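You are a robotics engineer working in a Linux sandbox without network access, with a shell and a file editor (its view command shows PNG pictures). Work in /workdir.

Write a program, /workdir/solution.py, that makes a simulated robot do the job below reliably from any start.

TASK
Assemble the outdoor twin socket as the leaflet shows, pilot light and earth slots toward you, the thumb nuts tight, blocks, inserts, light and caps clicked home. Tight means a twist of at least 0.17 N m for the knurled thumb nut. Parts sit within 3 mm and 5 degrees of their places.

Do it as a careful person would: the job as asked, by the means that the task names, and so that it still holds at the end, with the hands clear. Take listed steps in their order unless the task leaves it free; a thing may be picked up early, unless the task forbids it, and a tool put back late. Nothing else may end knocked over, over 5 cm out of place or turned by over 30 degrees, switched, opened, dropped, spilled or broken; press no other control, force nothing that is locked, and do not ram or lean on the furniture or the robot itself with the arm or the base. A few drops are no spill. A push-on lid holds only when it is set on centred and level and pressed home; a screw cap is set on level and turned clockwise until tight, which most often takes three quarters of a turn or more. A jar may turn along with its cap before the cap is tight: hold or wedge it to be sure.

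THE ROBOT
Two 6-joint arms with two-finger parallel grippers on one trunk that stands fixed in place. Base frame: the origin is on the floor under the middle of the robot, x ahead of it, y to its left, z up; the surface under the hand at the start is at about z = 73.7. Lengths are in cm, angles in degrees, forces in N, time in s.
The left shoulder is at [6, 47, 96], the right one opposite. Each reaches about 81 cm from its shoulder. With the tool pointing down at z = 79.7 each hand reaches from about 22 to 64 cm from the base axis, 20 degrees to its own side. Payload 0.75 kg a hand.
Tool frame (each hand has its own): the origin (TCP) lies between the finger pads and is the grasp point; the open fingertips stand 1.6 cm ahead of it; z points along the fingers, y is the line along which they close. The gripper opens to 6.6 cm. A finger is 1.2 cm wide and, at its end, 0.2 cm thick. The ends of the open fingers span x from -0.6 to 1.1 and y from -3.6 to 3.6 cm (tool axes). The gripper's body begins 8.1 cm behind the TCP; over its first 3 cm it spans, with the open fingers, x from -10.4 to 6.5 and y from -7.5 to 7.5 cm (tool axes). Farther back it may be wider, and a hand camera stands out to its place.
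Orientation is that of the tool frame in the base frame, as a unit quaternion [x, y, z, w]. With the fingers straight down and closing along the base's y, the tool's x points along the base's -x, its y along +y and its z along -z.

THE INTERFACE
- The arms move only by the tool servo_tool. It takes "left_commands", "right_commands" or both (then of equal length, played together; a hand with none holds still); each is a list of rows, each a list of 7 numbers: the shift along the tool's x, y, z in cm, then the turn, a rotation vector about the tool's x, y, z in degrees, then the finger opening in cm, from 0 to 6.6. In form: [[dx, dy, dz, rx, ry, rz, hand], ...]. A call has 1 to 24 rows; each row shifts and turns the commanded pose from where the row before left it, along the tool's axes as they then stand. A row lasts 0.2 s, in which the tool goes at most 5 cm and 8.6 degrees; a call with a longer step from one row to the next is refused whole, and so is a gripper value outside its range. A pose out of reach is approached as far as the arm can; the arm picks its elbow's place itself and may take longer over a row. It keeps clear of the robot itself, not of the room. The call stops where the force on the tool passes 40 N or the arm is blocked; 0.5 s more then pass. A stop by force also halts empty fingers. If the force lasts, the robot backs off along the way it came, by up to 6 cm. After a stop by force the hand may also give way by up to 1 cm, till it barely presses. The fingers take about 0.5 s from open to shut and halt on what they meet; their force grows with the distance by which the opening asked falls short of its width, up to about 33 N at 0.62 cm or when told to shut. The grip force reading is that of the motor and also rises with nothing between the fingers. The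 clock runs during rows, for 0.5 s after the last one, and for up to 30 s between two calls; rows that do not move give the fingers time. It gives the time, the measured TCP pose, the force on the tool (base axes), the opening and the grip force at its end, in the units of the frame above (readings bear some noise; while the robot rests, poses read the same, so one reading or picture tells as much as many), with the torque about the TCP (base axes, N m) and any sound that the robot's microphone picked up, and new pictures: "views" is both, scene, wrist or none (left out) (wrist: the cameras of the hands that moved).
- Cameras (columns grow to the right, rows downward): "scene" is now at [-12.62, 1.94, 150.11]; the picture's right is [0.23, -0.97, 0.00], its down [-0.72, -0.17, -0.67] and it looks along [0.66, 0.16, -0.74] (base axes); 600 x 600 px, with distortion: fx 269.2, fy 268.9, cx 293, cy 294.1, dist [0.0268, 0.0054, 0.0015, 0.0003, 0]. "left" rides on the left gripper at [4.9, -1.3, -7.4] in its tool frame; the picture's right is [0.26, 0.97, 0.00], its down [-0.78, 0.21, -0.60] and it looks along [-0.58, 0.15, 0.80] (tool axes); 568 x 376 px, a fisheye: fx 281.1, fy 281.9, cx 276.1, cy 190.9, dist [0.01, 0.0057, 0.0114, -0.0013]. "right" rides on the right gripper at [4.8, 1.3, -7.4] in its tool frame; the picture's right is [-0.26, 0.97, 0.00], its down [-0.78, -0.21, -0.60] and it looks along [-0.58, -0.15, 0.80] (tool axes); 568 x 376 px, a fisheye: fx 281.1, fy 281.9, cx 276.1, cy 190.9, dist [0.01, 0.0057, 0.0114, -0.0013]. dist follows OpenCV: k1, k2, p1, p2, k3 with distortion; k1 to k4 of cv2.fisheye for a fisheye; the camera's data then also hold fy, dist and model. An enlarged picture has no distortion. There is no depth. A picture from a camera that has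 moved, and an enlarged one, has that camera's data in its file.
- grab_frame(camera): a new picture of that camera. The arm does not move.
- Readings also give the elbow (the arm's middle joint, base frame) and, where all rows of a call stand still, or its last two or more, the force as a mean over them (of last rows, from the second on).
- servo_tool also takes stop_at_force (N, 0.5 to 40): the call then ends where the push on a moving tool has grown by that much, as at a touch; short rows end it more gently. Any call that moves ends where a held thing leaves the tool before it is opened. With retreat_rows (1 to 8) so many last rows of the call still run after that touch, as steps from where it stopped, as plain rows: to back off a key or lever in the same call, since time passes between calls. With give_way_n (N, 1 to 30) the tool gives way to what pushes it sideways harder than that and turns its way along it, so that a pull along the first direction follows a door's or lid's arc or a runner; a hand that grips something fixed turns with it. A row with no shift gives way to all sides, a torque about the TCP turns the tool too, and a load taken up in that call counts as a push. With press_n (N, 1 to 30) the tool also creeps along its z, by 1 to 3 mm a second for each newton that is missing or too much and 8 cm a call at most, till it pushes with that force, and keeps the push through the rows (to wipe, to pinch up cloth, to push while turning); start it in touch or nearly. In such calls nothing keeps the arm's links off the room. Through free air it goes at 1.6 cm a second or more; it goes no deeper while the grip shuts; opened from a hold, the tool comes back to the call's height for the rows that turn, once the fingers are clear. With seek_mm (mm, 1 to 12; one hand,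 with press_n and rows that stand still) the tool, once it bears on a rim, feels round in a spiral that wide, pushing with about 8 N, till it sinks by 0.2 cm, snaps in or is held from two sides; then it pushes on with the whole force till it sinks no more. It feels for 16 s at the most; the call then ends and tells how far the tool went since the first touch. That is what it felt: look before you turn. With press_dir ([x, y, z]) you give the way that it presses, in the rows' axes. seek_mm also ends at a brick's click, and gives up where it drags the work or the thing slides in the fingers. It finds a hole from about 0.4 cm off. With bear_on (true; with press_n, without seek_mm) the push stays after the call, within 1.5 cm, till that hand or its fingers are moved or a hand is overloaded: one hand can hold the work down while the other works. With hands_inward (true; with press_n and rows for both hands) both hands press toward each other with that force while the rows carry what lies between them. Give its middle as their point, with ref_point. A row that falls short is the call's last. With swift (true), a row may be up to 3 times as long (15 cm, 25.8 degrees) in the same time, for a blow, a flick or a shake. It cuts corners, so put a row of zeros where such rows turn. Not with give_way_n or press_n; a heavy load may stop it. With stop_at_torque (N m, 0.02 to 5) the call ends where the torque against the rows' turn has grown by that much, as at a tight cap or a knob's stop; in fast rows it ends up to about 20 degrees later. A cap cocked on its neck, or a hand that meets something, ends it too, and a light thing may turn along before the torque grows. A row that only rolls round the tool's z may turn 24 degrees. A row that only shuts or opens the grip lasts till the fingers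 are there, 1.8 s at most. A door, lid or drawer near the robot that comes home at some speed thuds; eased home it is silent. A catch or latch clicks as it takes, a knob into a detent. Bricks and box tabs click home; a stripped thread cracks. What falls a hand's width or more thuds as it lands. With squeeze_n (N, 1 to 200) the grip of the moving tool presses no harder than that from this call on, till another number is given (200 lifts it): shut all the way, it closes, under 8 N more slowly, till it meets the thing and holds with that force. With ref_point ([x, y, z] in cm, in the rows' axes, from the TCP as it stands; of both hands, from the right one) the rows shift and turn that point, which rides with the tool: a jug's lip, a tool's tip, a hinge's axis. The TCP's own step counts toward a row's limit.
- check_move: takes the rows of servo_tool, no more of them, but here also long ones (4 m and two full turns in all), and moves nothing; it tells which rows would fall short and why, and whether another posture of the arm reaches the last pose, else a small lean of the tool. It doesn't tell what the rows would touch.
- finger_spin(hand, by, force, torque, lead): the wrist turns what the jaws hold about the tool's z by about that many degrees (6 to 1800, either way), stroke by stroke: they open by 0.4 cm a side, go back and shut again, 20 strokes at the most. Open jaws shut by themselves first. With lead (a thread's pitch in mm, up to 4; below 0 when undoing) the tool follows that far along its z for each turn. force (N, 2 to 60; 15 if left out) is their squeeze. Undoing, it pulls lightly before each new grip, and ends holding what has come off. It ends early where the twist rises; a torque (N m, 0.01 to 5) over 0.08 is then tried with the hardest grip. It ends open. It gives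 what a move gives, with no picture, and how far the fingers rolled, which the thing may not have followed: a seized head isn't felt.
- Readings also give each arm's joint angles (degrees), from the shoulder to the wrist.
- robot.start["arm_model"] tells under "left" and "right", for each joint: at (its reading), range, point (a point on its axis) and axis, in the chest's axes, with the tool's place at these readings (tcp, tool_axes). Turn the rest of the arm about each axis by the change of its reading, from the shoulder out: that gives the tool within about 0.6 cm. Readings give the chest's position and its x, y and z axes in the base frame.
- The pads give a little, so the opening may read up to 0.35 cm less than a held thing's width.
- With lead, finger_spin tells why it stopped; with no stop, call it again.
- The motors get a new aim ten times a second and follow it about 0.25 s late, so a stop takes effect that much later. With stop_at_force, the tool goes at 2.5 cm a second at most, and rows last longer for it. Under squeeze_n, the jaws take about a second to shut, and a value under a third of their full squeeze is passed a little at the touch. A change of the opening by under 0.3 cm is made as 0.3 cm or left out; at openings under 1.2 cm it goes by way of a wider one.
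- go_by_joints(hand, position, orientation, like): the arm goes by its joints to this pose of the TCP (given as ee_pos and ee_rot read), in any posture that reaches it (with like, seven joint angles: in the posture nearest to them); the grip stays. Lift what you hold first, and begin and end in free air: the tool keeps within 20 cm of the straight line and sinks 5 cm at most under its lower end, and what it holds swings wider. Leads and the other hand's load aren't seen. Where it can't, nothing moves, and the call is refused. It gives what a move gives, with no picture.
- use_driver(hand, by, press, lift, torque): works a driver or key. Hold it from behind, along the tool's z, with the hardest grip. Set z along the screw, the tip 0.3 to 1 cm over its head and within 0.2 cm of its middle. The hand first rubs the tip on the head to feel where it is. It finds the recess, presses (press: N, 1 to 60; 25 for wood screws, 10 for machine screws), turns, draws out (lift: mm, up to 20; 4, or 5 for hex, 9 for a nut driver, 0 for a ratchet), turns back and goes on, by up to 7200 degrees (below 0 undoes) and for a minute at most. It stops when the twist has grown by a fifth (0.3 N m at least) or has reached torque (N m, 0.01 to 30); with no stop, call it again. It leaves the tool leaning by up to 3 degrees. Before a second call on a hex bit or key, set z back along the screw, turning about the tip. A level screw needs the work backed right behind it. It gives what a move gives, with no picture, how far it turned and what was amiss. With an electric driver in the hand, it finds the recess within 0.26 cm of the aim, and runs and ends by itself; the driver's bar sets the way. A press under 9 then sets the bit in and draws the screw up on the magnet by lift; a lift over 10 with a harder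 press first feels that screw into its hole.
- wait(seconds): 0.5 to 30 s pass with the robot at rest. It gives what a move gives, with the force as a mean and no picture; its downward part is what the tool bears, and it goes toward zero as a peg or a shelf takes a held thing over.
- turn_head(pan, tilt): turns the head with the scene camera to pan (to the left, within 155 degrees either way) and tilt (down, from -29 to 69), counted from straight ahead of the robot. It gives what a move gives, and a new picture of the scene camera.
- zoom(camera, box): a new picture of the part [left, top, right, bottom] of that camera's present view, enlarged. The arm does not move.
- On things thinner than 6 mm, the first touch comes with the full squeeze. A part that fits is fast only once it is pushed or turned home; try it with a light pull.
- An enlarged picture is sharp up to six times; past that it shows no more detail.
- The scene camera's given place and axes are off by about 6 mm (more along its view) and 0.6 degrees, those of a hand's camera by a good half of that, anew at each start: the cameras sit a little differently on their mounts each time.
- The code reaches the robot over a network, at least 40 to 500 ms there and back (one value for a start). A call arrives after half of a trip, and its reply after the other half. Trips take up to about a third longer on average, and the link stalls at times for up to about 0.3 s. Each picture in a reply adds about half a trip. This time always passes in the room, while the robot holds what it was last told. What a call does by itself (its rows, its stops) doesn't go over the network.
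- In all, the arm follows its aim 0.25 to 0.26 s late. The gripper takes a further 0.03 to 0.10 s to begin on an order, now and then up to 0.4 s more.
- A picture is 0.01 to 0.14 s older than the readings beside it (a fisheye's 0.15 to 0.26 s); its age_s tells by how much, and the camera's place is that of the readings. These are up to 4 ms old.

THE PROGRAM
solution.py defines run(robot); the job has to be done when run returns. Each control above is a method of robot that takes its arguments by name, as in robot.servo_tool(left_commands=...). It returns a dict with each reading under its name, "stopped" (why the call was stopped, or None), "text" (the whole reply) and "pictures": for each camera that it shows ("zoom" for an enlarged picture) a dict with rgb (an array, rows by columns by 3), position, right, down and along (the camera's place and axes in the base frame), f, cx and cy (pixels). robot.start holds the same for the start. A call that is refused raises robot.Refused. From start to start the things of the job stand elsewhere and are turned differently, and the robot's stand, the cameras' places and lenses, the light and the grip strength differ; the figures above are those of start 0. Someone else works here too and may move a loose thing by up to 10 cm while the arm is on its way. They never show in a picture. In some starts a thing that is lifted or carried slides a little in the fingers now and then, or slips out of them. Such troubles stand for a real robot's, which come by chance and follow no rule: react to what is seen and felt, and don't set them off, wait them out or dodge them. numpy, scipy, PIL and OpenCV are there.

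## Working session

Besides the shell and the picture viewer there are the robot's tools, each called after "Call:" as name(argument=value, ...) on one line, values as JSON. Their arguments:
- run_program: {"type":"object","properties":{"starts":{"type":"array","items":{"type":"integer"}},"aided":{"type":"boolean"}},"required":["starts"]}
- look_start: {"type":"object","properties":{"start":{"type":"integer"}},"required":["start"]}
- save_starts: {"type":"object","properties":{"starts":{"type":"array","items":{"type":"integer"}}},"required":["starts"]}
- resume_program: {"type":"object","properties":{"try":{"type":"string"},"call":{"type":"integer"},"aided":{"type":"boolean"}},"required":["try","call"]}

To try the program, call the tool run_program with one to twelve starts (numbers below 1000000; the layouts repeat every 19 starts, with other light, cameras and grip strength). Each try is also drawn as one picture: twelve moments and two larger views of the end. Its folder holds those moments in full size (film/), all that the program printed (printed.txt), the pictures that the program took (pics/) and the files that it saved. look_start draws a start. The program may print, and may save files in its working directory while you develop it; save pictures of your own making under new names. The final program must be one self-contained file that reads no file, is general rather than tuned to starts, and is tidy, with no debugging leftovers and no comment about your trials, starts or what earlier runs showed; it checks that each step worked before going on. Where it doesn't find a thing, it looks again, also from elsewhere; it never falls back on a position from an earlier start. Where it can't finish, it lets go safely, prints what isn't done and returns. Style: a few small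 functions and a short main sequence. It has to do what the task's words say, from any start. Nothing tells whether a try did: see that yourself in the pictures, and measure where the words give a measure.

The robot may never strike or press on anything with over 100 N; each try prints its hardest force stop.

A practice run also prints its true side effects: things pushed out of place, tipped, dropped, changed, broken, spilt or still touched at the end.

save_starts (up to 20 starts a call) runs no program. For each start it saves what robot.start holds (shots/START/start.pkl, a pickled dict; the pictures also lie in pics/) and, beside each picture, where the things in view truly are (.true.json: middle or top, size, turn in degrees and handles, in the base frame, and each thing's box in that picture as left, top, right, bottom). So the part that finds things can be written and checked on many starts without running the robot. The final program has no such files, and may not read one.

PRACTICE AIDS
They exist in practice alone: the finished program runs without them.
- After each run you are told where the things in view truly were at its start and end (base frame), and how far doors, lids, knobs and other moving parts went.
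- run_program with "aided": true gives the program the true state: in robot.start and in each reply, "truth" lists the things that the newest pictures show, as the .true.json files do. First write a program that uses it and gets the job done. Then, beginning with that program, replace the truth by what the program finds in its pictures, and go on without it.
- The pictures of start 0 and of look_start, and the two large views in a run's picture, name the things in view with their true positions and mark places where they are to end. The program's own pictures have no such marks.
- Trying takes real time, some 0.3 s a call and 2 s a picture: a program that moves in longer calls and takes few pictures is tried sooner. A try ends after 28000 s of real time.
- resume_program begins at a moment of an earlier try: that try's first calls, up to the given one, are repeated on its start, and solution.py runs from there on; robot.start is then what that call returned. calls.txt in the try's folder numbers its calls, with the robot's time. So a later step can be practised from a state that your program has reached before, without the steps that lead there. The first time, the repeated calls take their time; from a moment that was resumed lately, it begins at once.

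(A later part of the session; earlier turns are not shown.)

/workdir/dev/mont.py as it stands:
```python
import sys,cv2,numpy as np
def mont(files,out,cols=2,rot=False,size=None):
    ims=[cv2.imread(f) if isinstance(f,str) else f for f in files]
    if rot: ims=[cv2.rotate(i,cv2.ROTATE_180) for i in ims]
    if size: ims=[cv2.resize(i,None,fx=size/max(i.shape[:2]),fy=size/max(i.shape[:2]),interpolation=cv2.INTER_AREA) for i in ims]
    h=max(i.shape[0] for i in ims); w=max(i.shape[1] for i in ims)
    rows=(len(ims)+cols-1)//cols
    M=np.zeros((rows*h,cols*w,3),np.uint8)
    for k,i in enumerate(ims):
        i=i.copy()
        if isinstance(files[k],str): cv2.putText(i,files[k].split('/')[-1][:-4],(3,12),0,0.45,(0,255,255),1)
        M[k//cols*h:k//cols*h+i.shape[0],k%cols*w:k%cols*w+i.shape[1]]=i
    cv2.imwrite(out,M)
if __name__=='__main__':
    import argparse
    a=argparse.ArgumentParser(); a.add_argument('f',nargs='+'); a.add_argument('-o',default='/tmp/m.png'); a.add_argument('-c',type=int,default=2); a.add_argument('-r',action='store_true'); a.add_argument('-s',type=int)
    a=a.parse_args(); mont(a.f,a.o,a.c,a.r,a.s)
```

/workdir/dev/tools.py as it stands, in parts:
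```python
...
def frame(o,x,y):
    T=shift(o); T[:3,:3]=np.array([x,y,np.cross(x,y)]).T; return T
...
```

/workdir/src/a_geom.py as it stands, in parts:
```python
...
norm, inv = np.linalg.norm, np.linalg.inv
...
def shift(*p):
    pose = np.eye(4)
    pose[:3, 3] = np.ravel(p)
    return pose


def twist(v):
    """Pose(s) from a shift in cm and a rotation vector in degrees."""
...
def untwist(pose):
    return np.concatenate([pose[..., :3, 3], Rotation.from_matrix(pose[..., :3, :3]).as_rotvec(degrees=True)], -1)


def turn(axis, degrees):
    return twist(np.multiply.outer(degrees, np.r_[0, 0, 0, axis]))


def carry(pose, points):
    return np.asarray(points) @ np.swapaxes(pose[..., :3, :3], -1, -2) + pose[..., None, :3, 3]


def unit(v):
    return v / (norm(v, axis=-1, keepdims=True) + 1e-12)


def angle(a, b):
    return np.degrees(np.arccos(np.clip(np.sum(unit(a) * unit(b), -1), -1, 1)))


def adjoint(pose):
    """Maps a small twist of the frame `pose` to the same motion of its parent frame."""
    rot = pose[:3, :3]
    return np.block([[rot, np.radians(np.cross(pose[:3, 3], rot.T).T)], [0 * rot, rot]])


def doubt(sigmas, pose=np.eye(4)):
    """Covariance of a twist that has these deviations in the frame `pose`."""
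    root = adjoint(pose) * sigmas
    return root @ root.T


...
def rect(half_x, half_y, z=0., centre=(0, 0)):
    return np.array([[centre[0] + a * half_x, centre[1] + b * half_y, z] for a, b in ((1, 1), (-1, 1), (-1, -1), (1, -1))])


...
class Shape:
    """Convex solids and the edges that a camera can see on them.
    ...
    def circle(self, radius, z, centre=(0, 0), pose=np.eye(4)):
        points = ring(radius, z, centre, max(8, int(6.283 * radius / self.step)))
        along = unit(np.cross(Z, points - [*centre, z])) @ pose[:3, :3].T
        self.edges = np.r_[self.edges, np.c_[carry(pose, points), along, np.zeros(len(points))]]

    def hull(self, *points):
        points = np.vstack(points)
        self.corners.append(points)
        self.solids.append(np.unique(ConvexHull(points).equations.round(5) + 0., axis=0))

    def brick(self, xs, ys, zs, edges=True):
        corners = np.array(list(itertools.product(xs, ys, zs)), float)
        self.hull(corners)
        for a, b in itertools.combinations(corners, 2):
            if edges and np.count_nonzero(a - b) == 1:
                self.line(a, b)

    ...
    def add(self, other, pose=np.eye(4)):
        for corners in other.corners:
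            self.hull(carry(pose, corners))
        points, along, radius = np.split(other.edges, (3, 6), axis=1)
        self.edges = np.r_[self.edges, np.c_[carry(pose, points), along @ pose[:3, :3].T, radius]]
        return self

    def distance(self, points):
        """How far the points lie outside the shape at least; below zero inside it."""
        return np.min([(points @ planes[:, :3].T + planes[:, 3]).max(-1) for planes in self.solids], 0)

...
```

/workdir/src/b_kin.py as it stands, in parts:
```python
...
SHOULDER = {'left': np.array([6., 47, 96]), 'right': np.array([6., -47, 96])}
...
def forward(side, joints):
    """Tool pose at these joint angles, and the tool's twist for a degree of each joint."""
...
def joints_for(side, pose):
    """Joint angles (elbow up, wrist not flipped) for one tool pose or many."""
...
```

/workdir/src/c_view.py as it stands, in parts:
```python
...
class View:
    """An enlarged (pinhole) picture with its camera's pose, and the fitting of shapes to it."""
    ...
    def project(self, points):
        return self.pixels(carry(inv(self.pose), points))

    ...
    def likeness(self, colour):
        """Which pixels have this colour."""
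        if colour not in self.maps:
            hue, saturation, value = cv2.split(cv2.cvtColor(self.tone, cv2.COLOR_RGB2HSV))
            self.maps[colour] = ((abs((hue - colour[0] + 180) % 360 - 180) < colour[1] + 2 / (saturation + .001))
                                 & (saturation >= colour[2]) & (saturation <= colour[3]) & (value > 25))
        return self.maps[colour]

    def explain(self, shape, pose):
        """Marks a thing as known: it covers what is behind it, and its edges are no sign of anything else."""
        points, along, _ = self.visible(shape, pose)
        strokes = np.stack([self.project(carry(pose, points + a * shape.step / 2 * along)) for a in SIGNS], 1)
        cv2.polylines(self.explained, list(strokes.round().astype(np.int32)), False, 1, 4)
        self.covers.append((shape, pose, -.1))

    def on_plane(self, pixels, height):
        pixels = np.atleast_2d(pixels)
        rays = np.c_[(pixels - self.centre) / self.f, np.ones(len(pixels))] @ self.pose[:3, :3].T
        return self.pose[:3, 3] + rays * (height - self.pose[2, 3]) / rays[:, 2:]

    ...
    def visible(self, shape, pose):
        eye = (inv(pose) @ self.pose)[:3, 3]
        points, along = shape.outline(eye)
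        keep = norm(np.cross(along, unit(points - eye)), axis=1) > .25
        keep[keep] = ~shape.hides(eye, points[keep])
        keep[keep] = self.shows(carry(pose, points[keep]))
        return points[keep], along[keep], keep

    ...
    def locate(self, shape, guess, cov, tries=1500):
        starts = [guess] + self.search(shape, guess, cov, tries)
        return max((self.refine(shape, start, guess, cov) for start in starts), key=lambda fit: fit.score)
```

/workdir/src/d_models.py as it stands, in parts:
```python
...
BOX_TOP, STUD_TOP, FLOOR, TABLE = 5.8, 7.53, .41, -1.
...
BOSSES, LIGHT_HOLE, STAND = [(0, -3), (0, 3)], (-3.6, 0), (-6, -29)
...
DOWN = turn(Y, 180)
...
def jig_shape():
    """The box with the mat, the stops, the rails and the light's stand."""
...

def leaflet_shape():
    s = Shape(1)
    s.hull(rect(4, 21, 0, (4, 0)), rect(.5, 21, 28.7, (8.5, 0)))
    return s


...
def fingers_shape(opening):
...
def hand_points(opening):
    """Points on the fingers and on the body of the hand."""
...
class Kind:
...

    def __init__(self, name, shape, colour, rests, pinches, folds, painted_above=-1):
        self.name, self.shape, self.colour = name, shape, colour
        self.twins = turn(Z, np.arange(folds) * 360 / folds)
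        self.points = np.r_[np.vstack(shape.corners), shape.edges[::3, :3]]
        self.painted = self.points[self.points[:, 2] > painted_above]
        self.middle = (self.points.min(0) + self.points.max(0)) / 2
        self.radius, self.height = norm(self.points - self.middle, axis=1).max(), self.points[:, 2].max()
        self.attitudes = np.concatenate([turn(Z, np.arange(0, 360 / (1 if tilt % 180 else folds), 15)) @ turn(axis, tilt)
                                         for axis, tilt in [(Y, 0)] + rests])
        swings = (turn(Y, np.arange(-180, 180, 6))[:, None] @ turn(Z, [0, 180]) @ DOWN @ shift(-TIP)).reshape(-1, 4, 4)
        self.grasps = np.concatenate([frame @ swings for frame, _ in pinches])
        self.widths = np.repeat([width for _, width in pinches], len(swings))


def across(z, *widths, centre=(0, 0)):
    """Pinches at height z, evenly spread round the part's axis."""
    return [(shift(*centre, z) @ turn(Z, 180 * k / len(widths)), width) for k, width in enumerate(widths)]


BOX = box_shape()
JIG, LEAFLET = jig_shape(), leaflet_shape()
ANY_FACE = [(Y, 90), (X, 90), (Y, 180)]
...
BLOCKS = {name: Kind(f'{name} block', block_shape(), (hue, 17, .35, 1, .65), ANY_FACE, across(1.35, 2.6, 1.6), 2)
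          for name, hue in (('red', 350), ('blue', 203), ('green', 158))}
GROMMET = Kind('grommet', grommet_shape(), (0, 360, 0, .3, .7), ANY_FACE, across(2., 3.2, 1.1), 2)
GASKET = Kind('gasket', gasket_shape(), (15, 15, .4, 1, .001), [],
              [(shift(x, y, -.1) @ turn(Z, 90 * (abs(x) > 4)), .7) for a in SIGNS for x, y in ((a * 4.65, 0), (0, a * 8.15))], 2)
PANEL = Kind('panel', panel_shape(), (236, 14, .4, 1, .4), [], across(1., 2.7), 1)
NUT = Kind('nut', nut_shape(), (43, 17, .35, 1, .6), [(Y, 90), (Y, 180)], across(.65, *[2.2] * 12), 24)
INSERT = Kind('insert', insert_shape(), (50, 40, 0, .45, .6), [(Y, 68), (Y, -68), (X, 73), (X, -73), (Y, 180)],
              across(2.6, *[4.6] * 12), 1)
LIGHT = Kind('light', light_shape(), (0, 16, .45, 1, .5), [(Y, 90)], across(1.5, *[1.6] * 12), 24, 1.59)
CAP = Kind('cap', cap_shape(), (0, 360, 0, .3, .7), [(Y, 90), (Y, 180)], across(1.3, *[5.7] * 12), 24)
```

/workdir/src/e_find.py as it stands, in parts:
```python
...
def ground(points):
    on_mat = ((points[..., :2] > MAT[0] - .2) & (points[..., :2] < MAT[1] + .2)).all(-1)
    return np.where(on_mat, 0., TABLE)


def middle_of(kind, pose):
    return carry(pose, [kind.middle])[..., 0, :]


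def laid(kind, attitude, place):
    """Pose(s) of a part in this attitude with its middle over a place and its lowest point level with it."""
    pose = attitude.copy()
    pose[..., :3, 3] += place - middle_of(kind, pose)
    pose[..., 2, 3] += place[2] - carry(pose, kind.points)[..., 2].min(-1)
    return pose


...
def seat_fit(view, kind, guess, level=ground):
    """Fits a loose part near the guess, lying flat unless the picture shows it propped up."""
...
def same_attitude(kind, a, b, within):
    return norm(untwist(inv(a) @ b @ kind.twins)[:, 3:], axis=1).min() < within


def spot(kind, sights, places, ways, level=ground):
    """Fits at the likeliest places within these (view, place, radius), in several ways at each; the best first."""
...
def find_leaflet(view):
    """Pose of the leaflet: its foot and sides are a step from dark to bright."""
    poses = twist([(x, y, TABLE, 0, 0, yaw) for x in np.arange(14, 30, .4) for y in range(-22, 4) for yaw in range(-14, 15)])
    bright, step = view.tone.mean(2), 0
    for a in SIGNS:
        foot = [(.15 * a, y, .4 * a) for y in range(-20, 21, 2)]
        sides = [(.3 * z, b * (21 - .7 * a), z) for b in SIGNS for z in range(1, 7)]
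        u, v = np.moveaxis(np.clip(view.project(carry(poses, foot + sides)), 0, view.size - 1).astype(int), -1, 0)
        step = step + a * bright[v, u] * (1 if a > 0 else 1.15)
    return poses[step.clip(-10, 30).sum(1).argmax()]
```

```bash
cd /workdir && df -h . | tail -1 && python - <<'E'
s=open('src/d_models.py').read()
s=s.replace("s.hull(rect(4, 21, 0, (4, 0)), rect(.5, 21, 28.7, (8.5, 0)))","s.hull(rect(8, 22.3, 0, (7.4, 0)), rect(.5, 22.3, 26.5, (15, 0)))")
s=s.replace('''def leaflet_shape():''','''def back_shape():
    """The corner behind the rails, which the hands keep out of."""
    s = Shape(1)
    s.brick((15.5, 45), (13, 60), (TABLE, 10), False)
    return s


def leaflet_shape():''').replace("JIG, LEAFLET = jig_shape(), leaflet_shape()","JIG, LEAFLET, BACK = jig_shape(), leaflet_shape(), back_shape()")
s=s.replace("folds, painted_above=-1):","folds, swing=180, painted_above=-1):").replace("np.arange(-180, 180, 6)","np.arange(-swing, swing + 1, 6 if len(pinches) > 9 else 3)").replace("24, 1.59)","24, painted_above=1.59)")
s=s.replace("(0, a * 8.15))], 2)","(0, a * 8.15))], 2, 42)")
s=s.replace("[], across(1., 2.7), 1)","[],\n             across(1., 2.7) + [pinch for boss in BOSSES for pinch in across(1.1, *[4.9] * 8, centre=boss)[2:6]], 1, 27)")
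open('src/d_models.py','w').write(s)
s=open('src/e_find.py').read()
s=s.replace("(.3 * z, b *","(.58 * z, b *")
open('src/e_find.py','w').write(s)
E
cat > src/f_arm.py <<'E'


# ---------------------------------------------------------------- cameras and arms

FRICTION = np.array([.28, .72, .40, .12, .10, .35])      # degrees by which a sliding joint trails its command
STIFFNESS = np.array([43., 265, 227, 10.4, 37, 10.4]) * 1.745      # N cm per degree
OPEN = 6.6


class Setback(Exception):
    """A step did not come off; the part is looked for and taken anew."""


def picture_pose(picture):
    pose = shift(picture['position'])
    pose[:3, :3] = Rotation.from_matrix(np.array([picture[k] for k in ('right', 'down', 'along')]).T).as_matrix()
    return pose


def enlarge(robot, camera, point, radius):
    """Enlarged picture of a ball round a point that is given in the camera's frame."""
    lens = robot.start['pictures'][camera]
    off_axis = np.radians(angle(point, Z))
    middle = unit(point[:2]) * (off_axis if lens['model'] == 'fisheye' else np.tan(off_axis)) * lens['f']
    size = np.array(lens['rgb'].shape[1::-1])
    half = np.clip(lens['f'] * np.arctan(radius / norm(point)), size[0] / 12, min(size[1] / 2 - 1, lens['f'] * .7))
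    middle = np.clip(middle + [lens['cx'], lens['cy']], half, size - half)
    return robot.zoom(camera=camera, box=[int(v) for v in (*(middle - half), *(middle + half))])['pictures']['zoom']


class Arm:
    """One arm, commanded in joint angles and calibrated against the jig."""

    def __init__(self, robot, side):
        self.robot, self.side, self.opening = robot, side, OPEN
        self.signs = np.array([-1, 1, 1, -1, 1, -1]) if side == 'left' else np.ones(6)
        self.read(robot.start)
        self.command, self.friction = self.joints.copy(), FRICTION.copy()
        self.given_mount = self.mount = inv(forward(side, self.joints)[0]) @ picture_pose(robot.start['pictures'][side])
        self.first_base = self.base = np.eye(4)
        self.sightings, self.errors, self.offsets = [], np.zeros(18), np.zeros(6)
        self.prior = self.cov = np.diag(np.array([1.5, 1.5, 1.5, .1, .1, 1, 1.5, 1, 1, 3, 3, 3, .4, .4, .6, .4, .4, .4]) ** 2)
        self.rest = joints_for(side, shift(SHOULDER[side] * [1, 1.35, 1] + [19, 0, 10]) @ DOWN)

    def read(self, reply):
        get = lambda name: np.array(reply[f'{self.side}_{name}'], float)
        joints = np.delete(get('joint angles'), 2) * self.signs
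        pose, slope = forward(self.side, joints)
        miss = (get('ee_pos') - pose[:3, 3]) @ pose[:3, :3]
        self.joints = joints + slope[:3].T @ np.linalg.solve(slope[:3] @ slope[:3].T + .04 * np.eye(3), miss)
        self.width, self.reply = float(get('width')), reply
        self.force, self.torque = get('force'), get('ft_torque')

    def pose_at(self, joints):
        return self.base @ forward(self.side, joints + self.offsets)[0]

    @property
    def pose(self):
        return self.pose_at(self.joints)

    def joints_at(self, pose):
        return joints_for(self.side, inv(self.base) @ pose) - self.offsets

    def camera_at(self, joints):
        """The camera's pose and its twist for each unit of the calibration; with no joints, in the tool's frame."""
        if joints is None:
            return self.mount, np.c_[np.zeros((6, 12)), adjoint(self.mount)]
        tool, slope = forward(self.side, joints + self.offsets)
        tool = self.base @ tool
        return tool @ self.mount, np.c_[np.eye(6), adjoint(tool) @ slope, adjoint(tool @ self.mount)]

    def learn(self, view, fit, joints):
        """Takes in a sighting of the jig or the fingers, and fits base, joint zeros and camera mount anew."""
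        noise = inv(fit.info + 1e-3 * np.eye(6)) + doubt([.02] * 3 + [.05] * 3, inv(fit.pose) @ view.pose)
        self.sightings.append((joints, inv(view.pose) @ fit.pose, inv(noise)))
        del self.sightings[14:-6]
        for _ in range(2):
            info, pull = inv(self.prior), -inv(self.prior) @ self.errors
            for joints, seen, weight in self.sightings:
                camera, slope = self.camera_at(joints)
                miss = untwist(camera @ seen)
                weight = weight / (1 + miss @ weight @ miss / 30) ** .5
                info, pull = info + slope.T @ weight @ slope, pull - slope.T @ weight @ miss
            self.cov = inv(info)
            self.errors += self.cov @ pull
            self.base, self.offsets = twist(self.errors[:6]) @ self.first_base, self.errors[6:12].copy()
            self.mount = self.given_mount @ twist(self.errors[12:])

    def look(self, point, radius):
        picture = enlarge(self.robot, self.side, carry(inv(self.pose @ self.mount), [point])[0], radius)
        joints = joints_for(self.side, picture_pose(picture) @ inv(self.given_mount))
        pose, slope = self.camera_at(joints)
        view = View(picture, pose, [(fingers_shape(round(self.width, 1)), pose @ inv(self.mount), .12)])
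        view.joints, view.cov = joints, slope @ self.cov @ slope.T
        return view

    def play(self, commands, pace=1., **options):
        """Sends these joint commands as rows, with more rows between them where they lie far apart."""
        rows, pose = [], forward(self.side, self.command)[0]
        for goal in commands:
            steps = 2
            while steps > 1:
                speed = forward(self.side, self.command)[1] @ (goal - self.command)
                steps = np.ceil(max(norm(speed[:3]) / 5, norm(speed[3:]) / 15, abs(goal - self.command).max() / 15) / pace + 1e-9)
                self.command = self.command + (goal - self.command) / steps
                last, pose = pose, forward(self.side, self.command)[0]
                rows.append([*map(float, untwist(inv(last) @ pose).round(6)), float(self.opening)])
        for k in range(0, len(rows), 24):
            self.read(self.robot.servo_tool(**{f'{self.side}_commands': rows[k:k + 24], 'swift': pace > .55, **options}))
            if self.reply['stopped']:
                self.command = self.joints.copy()
                raise Setback(self.reply['stopped'])

    def lead(self, path):
        """Commands that pull the joints along this path against their friction."""
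        last, ahead, commands = self.joints, np.clip(self.command - self.joints, -self.friction, self.friction), []
        for joints in path:
            moves = abs(joints - last) > .04
            ahead, last = np.where(moves, np.sign(joints - last) * self.friction, ahead), np.where(moves, joints, last)
            commands.append(last + ahead)
        return commands

    def move(self, path, pace=1., trust=1.):
        """Follows a path of joint angles through free air; where the arm comes to rest corrects the next move."""
        commands = self.lead(path)
        self.play(commands + commands[-1:], pace)
        self.command = self.command + trust * (self.joints - path[-1])

    def line_to(self, pose):
        start = self.pose
        way = untwist(inv(start) @ pose)
        return self.joints_at(start @ twist(np.linspace(0 * way, way, 2 + int(norm(way[:3]) / 1.5))[1:]))

    def slide(self, pose, pace=.4, trust=1.):
        self.move(self.line_to(pose), pace, trust)

    def feel_friction(self):
        """Rocks all joints to and fro to see by how much each trails."""
        middle, ends = self.command, []
        for side in (1, -1, 1, -1):
            self.play([middle + 2 * side] * 3, .3)
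            ends.append(side * self.joints)
        self.friction = np.clip(2 - np.mean(ends, 0), .3 * FRICTION, 2 * FRICTION)
        self.command = self.joints - self.friction

    def grip(self, opening):
        self.opening = min(opening, OPEN)
        self.play([self.command] * 3, .5)
E
cat > src/g_plan.py <<'E'


# ---------------------------------------------------------------- planning

class Relief:
    """Heights of all that stands on the bench, widened by several margins."""
    CELL, CORNER, CELLS = .15, np.array([-40, -70]), np.array([560, 930])

    def __init__(self, things):
        heights = np.full(self.CELLS, TABLE, np.float32)
        for shape, pose in things:
            for corners, planes in zip(shape.corners, shape.solids):
                cells, planes = self.cells(carry(pose, corners)), planes @ inv(pose)
                patch = tuple(slice(c.min(), c.max() + 1) for c in cells)
                outside = (np.moveaxis(np.mgrid[patch], 0, -1) * self.CELL + self.CORNER) @ planes[:, :2].T + planes[:, 3]
                up = planes[:, 2] > .02
                top = (-outside[..., up] / planes[up, 2]).min(-1)
                inside = (outside + top[..., None] * planes[:, 2]).max(-1) < .03
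                heights[patch] = np.maximum(heights[patch], np.where(inside, top, TABLE))
        self.maps = [heights]
        for size in (3, 5, 7, 11, 15):
            self.maps.append(cv2.dilate(self.maps[-1], cv2.getStructuringElement(cv2.MORPH_ELLIPSE, (size, size))))

    def cells(self, points):
        return tuple(np.moveaxis(np.clip((points[..., :2] - self.CORNER) / self.CELL + .5, 0, self.CELLS - 1).astype(int), -1, 0))

    def room(self, points, margins):
        """For each margin, the least height of these points over what lies under and beside them."""
        cells = self.cells(points)
        return np.stack([(points[..., 2] - self.maps[k][cells]).min(-1) for k in margins], -1)

    def crowding(self, tools, opening):
        """The cost of having the hand at these poses: infinite where it would touch something."""
        fingers, body = hand_points(round(min(opening, OPEN), 1))
        cost = (self.room(carry(tools, body), (2, 3, 4)) < (.5, .8, 1.3)) @ (99, 3., 1.)
        free = cost < 99
        cost[free] += (self.room(carry(tools[free], fingers), (1, 2, 3)) < (.05, .12, .12)) @ (99, 2.5, .8)
        return np.where(cost < 99, cost, np.inf)


def strain(joints):
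    """The cost of postures: infinite out of range, and rising toward the ends of it."""
    _, shoulder, elbow, forearm, pitch, roll = np.moveaxis(joints, -1, 0)
    spare = np.stack([66 - shoulder, 1.5 * (elbow - 40), 100 - abs(forearm), pitch - 15, 118 - pitch, 166 - abs(roll)], -1)
    return np.where(spare.min(-1) > 0, ((15 - spare).clip(0) ** 2).sum(-1) / 90 + (forearm / 45) ** 2 + (roll / 200) ** 2, np.inf)


def hold_costs(arm, relief, tools, widths):
    """The cost of closing or opening the fingers at each of these tool poses."""
    cost = np.full(tools.shape[:-2], np.inf)
    fair = (tools[..., 2, 2] < -.45) & (abs(tools[..., 2, 1]) < .42)
    poses = tools[fair]
    cost[fair] = (strain(arm.joints_at(poses)) + 3 * (1 + poses[:, 2, 2]) + 4 * abs(poses[:, 2, 1])
                  + 1.5 * (1 + poses[:, 2, :3] @ arm.mount[:3, 2]))
    for width in np.unique(widths):
        some = np.isfinite(cost) & (widths == width)
        cost[some] += relief.crowding(tools[some], width + PLAY)
    return cost


PLAY = 1.


def free_places(relief, kind):
    """A few bare places on the mat, where a part can be put down to be taken anew."""
    space = cv2.distanceTransform((abs(relief.maps[0]) < .1).astype(np.uint8), cv2.DIST_L2, 5) * relief.CELL
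    grid = np.array([(x, y, 0.) for x in range(-16, 4) for y in range(-32, 14)])
    worth = np.minimum(space[relief.cells(grid)] - kind.radius, 3.) - .02 * norm(grid - (-13, -3, 0), axis=1)
    places = []
    while len(places) < 4 and worth.max() > .5:
        places.append(grid[worth.argmax()])
        worth[norm(grid - places[-1], axis=1) < 8] = 0
    return places


def plan_moves(arms, relief, part, goals, grasp_costs):
    """The cheapest way to one of the goals, with stops on the mat where no single grasp will do.

    Gives the first arm and grasp, all poses where it may put the part (goals first) and the cost left from each."""
    kind = part.kind
    poses, left = goals, np.zeros(len(goals))
    takes = [hold_costs(arm, relief, part.pose @ kind.grasps, kind.widths) + part.shunned for arm in arms]
    costs = [hold_costs(arm, relief, goals[:, None] @ kind.grasps, kind.widths) + grasp_costs for arm in arms]
    onward = lambda: [(cost + left[:, None]).min(0) for cost in costs]
    if np.min(np.add(takes, onward())) > np.min(takes) + np.min(costs) + REGRASP and kind.radius < 5:
        stops = np.concatenate([laid(kind, kind.stops, place) for place in free_places(relief, kind)])
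        poses, left = np.r_[goals, stops], np.r_[left, np.full(len(stops), np.inf)]
        costs = [np.r_[cost, hold_costs(arm, relief, stops[:, None] @ kind.grasps, kind.widths)] for arm, cost in zip(arms, costs)]
        for _ in range(3):
            left = np.minimum(left, REGRASP + np.min([(cost + rest).min(1) for cost, rest in zip(costs, onward())], 0))
    total = np.add(takes, onward())
    if not np.isfinite(total.min()):
        raise Setback('no way to take it to its place')
    which, grasp = np.unravel_index(total.argmin(), total.shape)
    log('plan', arms[which].side, 'cost %.1f take %.1f' % (total.min(), takes[which][grasp]), 'w', kind.widths[grasp], 'tilt %d' % angle(-Z, (part.pose @ kind.grasps[grasp])[:3, 2]), arms[which].joints_at(part.pose @ kind.grasps[grasp]).round())  # DEV
    return arms[which], grasp, poses, left


REGRASP = 2.5


def viewpoints(arm, relief, point, distance):
    """Tool poses that show this point to the hand's camera, their costs and the directions of view."""
    bearing = np.degrees(np.arctan2(*(point - carry(arm.base, [SHOULDER[arm.side]])[0])[1::-1]))
    side, tilt, roll = np.mgrid[-60:61:30, -15:56:10, -150:151:30].reshape(3, -1)
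    gaze = arm.mount[:3, :3] @ unit(np.array([0, -.15, 1]))
    tools = (shift(point) @ turn(Z, bearing + side) @ turn(Y, -tilt) @ turn(Z, roll - side) @ DOWN
             @ shift(-arm.mount[:3, 3] - distance * gaze))
    directions = tools[:, :3, :3] @ gaze
    clear = relief.room(carry(tools, np.vstack(hand_points(OPEN))), [4])[:, 0] > 2
    hidden = relief.room(point - directions[:, None] * np.arange(2, 12)[:, None], [3])[:, 0] < 0
    return tools, np.where(clear, strain(arm.joints_at(tools)), np.inf) + 30 * (directions[:, 2] + .84) ** 2 + 3 * hidden, directions


def travel(arm, relief, joints, load=np.zeros((0, 3))):
    """Goes to these joint angles, with the shoulder raised as far as the things on the way need."""
    points = np.vstack([*hand_points(round(arm.width, 1)), load])
    path = np.linspace(arm.joints, joints, 3 + int((abs(joints - arm.joints) / (3.5, 4, 5, 8, 8, 12)).max()))
    poses = np.array([arm.pose_at(q) for q in path])
    room = relief.room(carry(poses, points), [5])[:, 0]
    lift = (2.5 - room).clip(0)
    if norm(carry(poses, points) - carry(poses[0], points), axis=2).max() < 1.5:
        lift *= 0
    lift = np.maximum(lift, np.maximum(np.r_[lift[1:], 0], np.r_[0, lift[:-1]]))
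    lift = np.minimum(np.maximum.accumulate(lift), np.maximum.accumulate(lift[::-1])[::-1])
    poses[:, 2, 3] += lift
    raised = arm.joints_at(poses)
    raised[:, 2] = np.maximum(raised[:, 2], 40)
    arm.move([*raised, joints])
E
cat > src/h_bench.py <<'E'


# ---------------------------------------------------------------- the bench

KIT = {**dict.fromkeys(BLOCKS.values(), 1), NUT: 4, CAP: 2, INSERT: 2, LIGHT: 1, GROMMET: 2}


class Part:
    def __init__(self, kind, pose):
        self.kind, self.pose, self.fitted = kind, pose, False
        self.shunned = np.zeros(len(kind.grasps))

    @property
    def middle(self):
        return middle_of(self.kind, self.pose)


class Bench:
    """The robot and what it knows of the things before it."""

    def __init__(self, robot):
        self.robot, self.parts = robot, []
        self.arms = [Arm(robot, side) for side in ('left', 'right')]
        for arm in self.arms:
            arm.move([arm.rest])
        self.head = picture_pose(robot.turn_head(pan=0, tilt=52)['pictures']['scene'])
        self.find_jig()

    def head_view(self, point, radius):
        picture = enlarge(self.robot, 'scene', carry(inv(self.head) @ self.jig, [point])[0], radius)
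        return View(picture, inv(self.jig) @ picture_pose(picture))

    def find_jig(self):
        """Tries the box at each large blue patch, and then fits the whole jig and the leaflet."""
        self.jig = shift(48, 0, 75)
        view = self.head_view((0, 0, 0), 52)
        _, _, sizes, middles = cv2.connectedComponentsWithStats(view.likeness(PANEL.colour).astype(np.uint8))
        guesses = view.on_plane(middles[np.argsort(-sizes[:, 4])[1:5]], 3) - 3 * Z
        fits = [self.head_view(at + 3 * Z, 16).locate(BOX, shift(at), doubt([1.5, 1.5, 1.5, .6, .6, 7]), 4000) for at in guesses]
        box = max(fits, key=lambda fit: fit.score)
        self.jig = self.jig @ view.locate(JIG, box.pose, 9 * inv(box.info) + doubt([.1] * 6)).pose
        self.leaflet = find_leaflet(self.head_view((20, -10, 0), 36))
        level = shift(self.jig[:3, 3]) @ turn(Z, untwist(self.jig)[5])
        for arm in self.arms:
            arm.first_base = arm.base = inv(level)
        view = self.head_view((-2, 24, 0), 20)
        for kind, x in ((PANEL, 5), (GASKET, -10)):
            self.parts.append(Part(kind, view.locate(kind.shape, shift(x, 24, 1.2), doubt([1, 1, .1, .2, .2, 4])).pose))
        log('jig', untwist(self.jig), box.match, 'leaflet', untwist(self.leaflet))  # DEV

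    def things(self, but=None):
        return [*((p.kind.shape, p.pose) for p in self.parts if p is not but),
                (JIG, np.eye(4)), (BACK, np.eye(4)), (LEAFLET, self.leaflet)]

    def relief(self, but=None):
        return Relief(self.things(but))

    def explained(self, view, but=None):
        for thing in self.things(but):
            view.explain(*thing)
        return view

    def missing(self, kind):
        return KIT[kind] - sum(part.kind is kind for part in self.parts)

    def collect(self, views, places, radius):
        """Adds the missing parts that these views show round these places."""
        sights = [(min(views, key=lambda v: abs(v.project([at]) / v.size - .5).max()), at, radius) for at in np.array(places, float)]
        for kind in filter(self.missing, KIT):
            for fit in spot(kind, sights, self.missing(kind) + 2, 3):
                part = Part(kind, fit.pose)
                apart = all(shape.distance(carry(inv(pose), [part.middle]))[0] > .3 for shape, pose in self.things())
                if self.missing(kind) and apart and fit.score > (.15 if kind.colour[2] else .28):
                    self.parts.append(part)
                    log('found', kind.name, part.middle, 'tilt %d score %.2f' % (angle(fit.pose[:3, 2], Z), fit.score))  # DEV
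                    for view in views:
                        view.explain(kind.shape, fit.pose)

    def survey(self):
        """Looks for the missing parts from the head."""
        self.use(None)
        views = [self.explained(self.head_view((x, y, 0), 19)) for x in (-9, 11) for y in (-34, -12, 10)]
        self.collect(views, [(x, y, 0) for x in (-14, 0, 14) for y in range(-41, 20, 14)], 7.5)

    def use(self, arm):
        """Sends the other arm out of the way."""
        for other in self.arms:
            if other is not arm and abs(other.joints - other.rest).max() > 8:
                travel(other, self.relief(), other.rest)

    def sight_box(self, arm, view, but=None):
        """Calibrates the arm on the box and what is fitted to it, if this view shows them well."""
        shape = Shape(BOX.step).add(BOX)
        for part in self.parts:
            if part.fitted and part is not but:
                shape.add(part.kind.shape, part.pose)
        fit = view.locate(shape, np.eye(4), view.cov + doubt([.08] * 3 + [.2] * 3, view.pose))
        snap('box', view, [(shape, fit.pose)], fit.match, untwist(fit.pose))  # DEV
        if fit.match > .3 and fit.count > 40:
            arm.learn(view, fit, view.joints)
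            view.pose = inv(fit.pose) @ view.pose
            view.covers = [(shape, inv(fit.pose) @ pose, grow) for shape, pose, grow in view.covers]

    def calibrate(self, arm):
        """Shows the box and its own fingers to the hand's camera, in postures as unlike as can be."""
        self.use(arm)
        relief = self.relief()
        tools, costs, _ = viewpoints(arm, relief, 6 * Z, 20)
        postures = arm.joints_at(tools[costs < costs.min() + 3])
        chosen = [postures[postures[:, 5].argmin()]]
        for _ in range(5):
            chosen.append(postures[norm((postures[:, None] - chosen) * (0, 0, 0, 1, 1, .4), axis=2).min(1).argmax()])
        for k, joints in enumerate(sorted(chosen, key=lambda q: q[5])):
            arm.opening = OPEN if k % 2 else 3.
            travel(arm, relief, joints)
            arm.grip(arm.opening)
            view = arm.look(3 * Z, 14)
            fingers, tool = fingers_shape(round(arm.width, 2)), view.covers.pop()[1]
            fit = view.locate(fingers, tool, doubt([.05] * 6) + adjoint(arm.mount) @ arm.cov[12:, 12:] @ adjoint(arm.mount).T)
            snap('fingers', view, [(fingers, fit.pose)], fit.match, untwist(inv(tool) @ fit.pose))  # DEV
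            arm.learn(view, fit, None)
            view.covers.append((fingers, fit.pose, .12))
            self.sight_box(arm, view)
        arm.feel_friction()
        log('calibrated', arm.side, arm.errors, 'friction', arm.friction)  # DEV

    def examine(self, part):
        """Looks at a part from close by, from several sides if it is unclear how it lies."""
        relief, ways, seen_from = self.relief(), [], []
        options = [(arm, *viewpoints(arm, relief, part.middle, 12 + part.kind.radius * 1.5)) for arm in self.arms]
        arm, tools, costs, directions = min(options, key=lambda o: np.sort(o[2])[:80].clip(0, 9).mean())
        self.use(arm)
        for _ in range(3):
            repeat = sum(8 * (directions @ d - .75).clip(0) * 4 for d in seen_from)
            best = np.argmin(costs + repeat + abs(arm.joints_at(tools) - arm.joints).max(1) / 200)
            seen_from.append(directions[best])
            arm.opening = OPEN
            travel(arm, relief, arm.joints_at(tools[best]))
            view = self.explained(arm.look(part.middle, part.kind.radius + 3.5), part)
            if ways:
                fits = [seat_fit(view, part.kind, way.pose) for way in ways]
                ways = [fit._replace(score=fit.score + way.score) for fit, way in zip(fits, ways)]
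            else:
                ways = spot(part.kind, [(view, part.middle * (1, 1, 0) + ground(part.middle) * Z, 2.)], 1, 7)
            ways.sort(key=lambda way: -way.score)
            ways = [way for k, way in enumerate(ways) if not any(same_attitude(part.kind, way.pose, w.pose, 20) for w in ways[:k])]
            snap('examine', view, [(part.kind.shape, w.pose) for w in ways[:1]], part.kind.name, np.array([(w.score, w.match) for w in ways[:3]]).ravel())  # DEV
            if not ways or ways[0].match < .35:
                return False
            part.pose = ways[0].pose
            if len(ways) == 1 or ways[0].score > ways[1].score + .05:
                break
        return True
E
cat > dev/hooks.py <<'E'


# ================================================================ development only
import pickle, time, copy, traceback
np.set_printoptions(precision=2, suppress=True, linewidth=220)
class Counted:
    def __init__(s, robot): s.r, s.n, s.t, s.start, s.Refused = robot, 0, 0., robot.start, robot.Refused
    def __getattr__(s, name):
        def call(**k):
            s.n += 1
            r = getattr(s.r, name)(**k); s.t = r.get('time', s.t)
            extra = [l for l in r['text'].split('\n') if l.strip() and not l.startswith(('time', 'left_', 'right_', 'chest', 'head pan'))]
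            if extra and name not in ('zoom', 'turn_head'): log('  >>', ' | '.join(extra)[:300])
            return r
        return call
DEV = dict(robot=None, snaps=0, file=None)
def log(*a):
    r = DEV['robot']
    if DEV['file'] is None: DEV['file'] = open('log.txt', 'w') if r else __import__('sys').stdout
    print('[%d %.0f]' % (r.n, r.t) if r else '', *['%.2f' % x if isinstance(x, float) else x for x in a], file=DEV['file'], flush=True)
def snap(name, view, items, *text):
    DEV['snaps'] += 1; n = '%03d_%s' % (DEV['snaps'], name); log('   #' + n, *text); os.makedirs('snaps', exist_ok=True)
    im = (255 * (view.rgb[..., ::-1] / 255.) ** .7).astype('u1').copy()
    for k, (s, p) in enumerate(items):
        for u in view.project(carry(p, view.visible(s, p)[0])):
            cv2.circle(im, tuple(int(x) for x in u * 16), 13, [(0, 255, 0), (255, 0, 255), (0, 255, 255)][k % 3], -1, cv2.LINE_AA, 4)
    cv2.imwrite('snaps/%s.jpg' % n, im, [cv2.IMWRITE_JPEG_QUALITY, 88])
    with open('snaps/%s.pkl' % n, 'wb') as f:
        Saver(f).dump(dict(jpg=cv2.imencode('.jpg', view.rgb[..., ::-1], [cv2.IMWRITE_JPEG_QUALITY, 97, cv2.IMWRITE_JPEG_SAMPLING_FACTOR, cv2.IMWRITE_JPEG_SAMPLING_FACTOR_444])[1], f=view.f, cx=view.centre[0] + .5, cy=view.centre[1] + .5, pose=view.pose, covers=view.covers, items=items, explained=np.packbits(view.explained)))
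def _named():
    kinds = [*BLOCKS.values(), GROMMET, GASKET, PANEL, NUT, INSERT, LIGHT, CAP]
    return {**{k.name: k for k in kinds}, **{k.name + '.shape': k.shape for k in kinds}, 'robot': DEV['robot'],
            **{k: globals()[k] for k in 'BOX JIG BACK LEAFLET Shape Arm Bench Part View Fit'.split()}}
class Saver(pickle.Pickler):
    def persistent_id(s, o):
        if not hasattr(s, 'ids'): s.ids = {id(v): k for k, v in _named().items() if v is not None}
        return s.ids.get(id(o))
class Loader(pickle.Unpickler):
    def persistent_load(s, k): return _named()[k]
def checkpoint(bench, name):
    r = DEV['robot']; log('CHECKPOINT', name, 'cpu %.0f' % time.process_time()); os.makedirs('state', exist_ok=True)
    lens = {c: {**p, 'rgb': np.zeros(p['rgb'].shape[:2] + (0,))} for c, p in r.start['pictures'].items()}
    with open('state/%d.pkl' % r.n, 'wb') as f: Saver(f).dump((bench, lens, r.n, r.t))
def resumed(robot):
    """The state saved at the moment that this try resumes, if any."""
    DEV['robot'] = robot = Counted(robot)
    if robot.start['time'] < 1: return robot, None
    import glob
    best = None
    for fn in sorted(glob.glob('/workdir/runs/*/state/*.pkl'), reverse=True)[:600]:
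        try: bench, lens, n, t = Loader(open(fn, 'rb')).load()
        except Exception: continue
        d = abs(t - robot.start['time']) / 30 + sum(norm(np.array(a.reply[a.side + '_joint angles']) - robot.start[a.side + '_joint angles']) for a in bench.arms)
        if best is None or d < best[0]: best = d, fn, bench, lens, n
    robot.start = {**robot.start, 'pictures': best[3]}; robot.n = best[4]; log('RESUMED', best[:2])
    return robot, best[2]
def loadsnap(fn):
    d = Loader(open(fn, 'rb')).load(); d['rgb'] = cv2.imdecode(d['jpg'], 1)[..., ::-1].copy(); v = View(d, d['pose'], d['covers'])
    v.explained = np.unpackbits(d['explained']).reshape(v.explained.shape); return v, d['items']
E
cat > dev/env.py <<'E'
import glob
for _f in sorted(glob.glob('/workdir/src/*.py'))+['/workdir/dev/hooks.py','/workdir/dev/tools.py']:
    exec(compile(open(_f).read(),_f,'exec'))
E
python - <<'E'
s=open('/workdir/src/d_models.py').read()
s=s.replace("        swings = (","        self.stops = self.attitudes[abs(self.attitudes[:, 2, 1]) < .1]\n        swings = (")
open('/workdir/src/d_models.py','w').write(s)
E
```

```text
/dev/vda        252G  2.0G   80G   3% /
```

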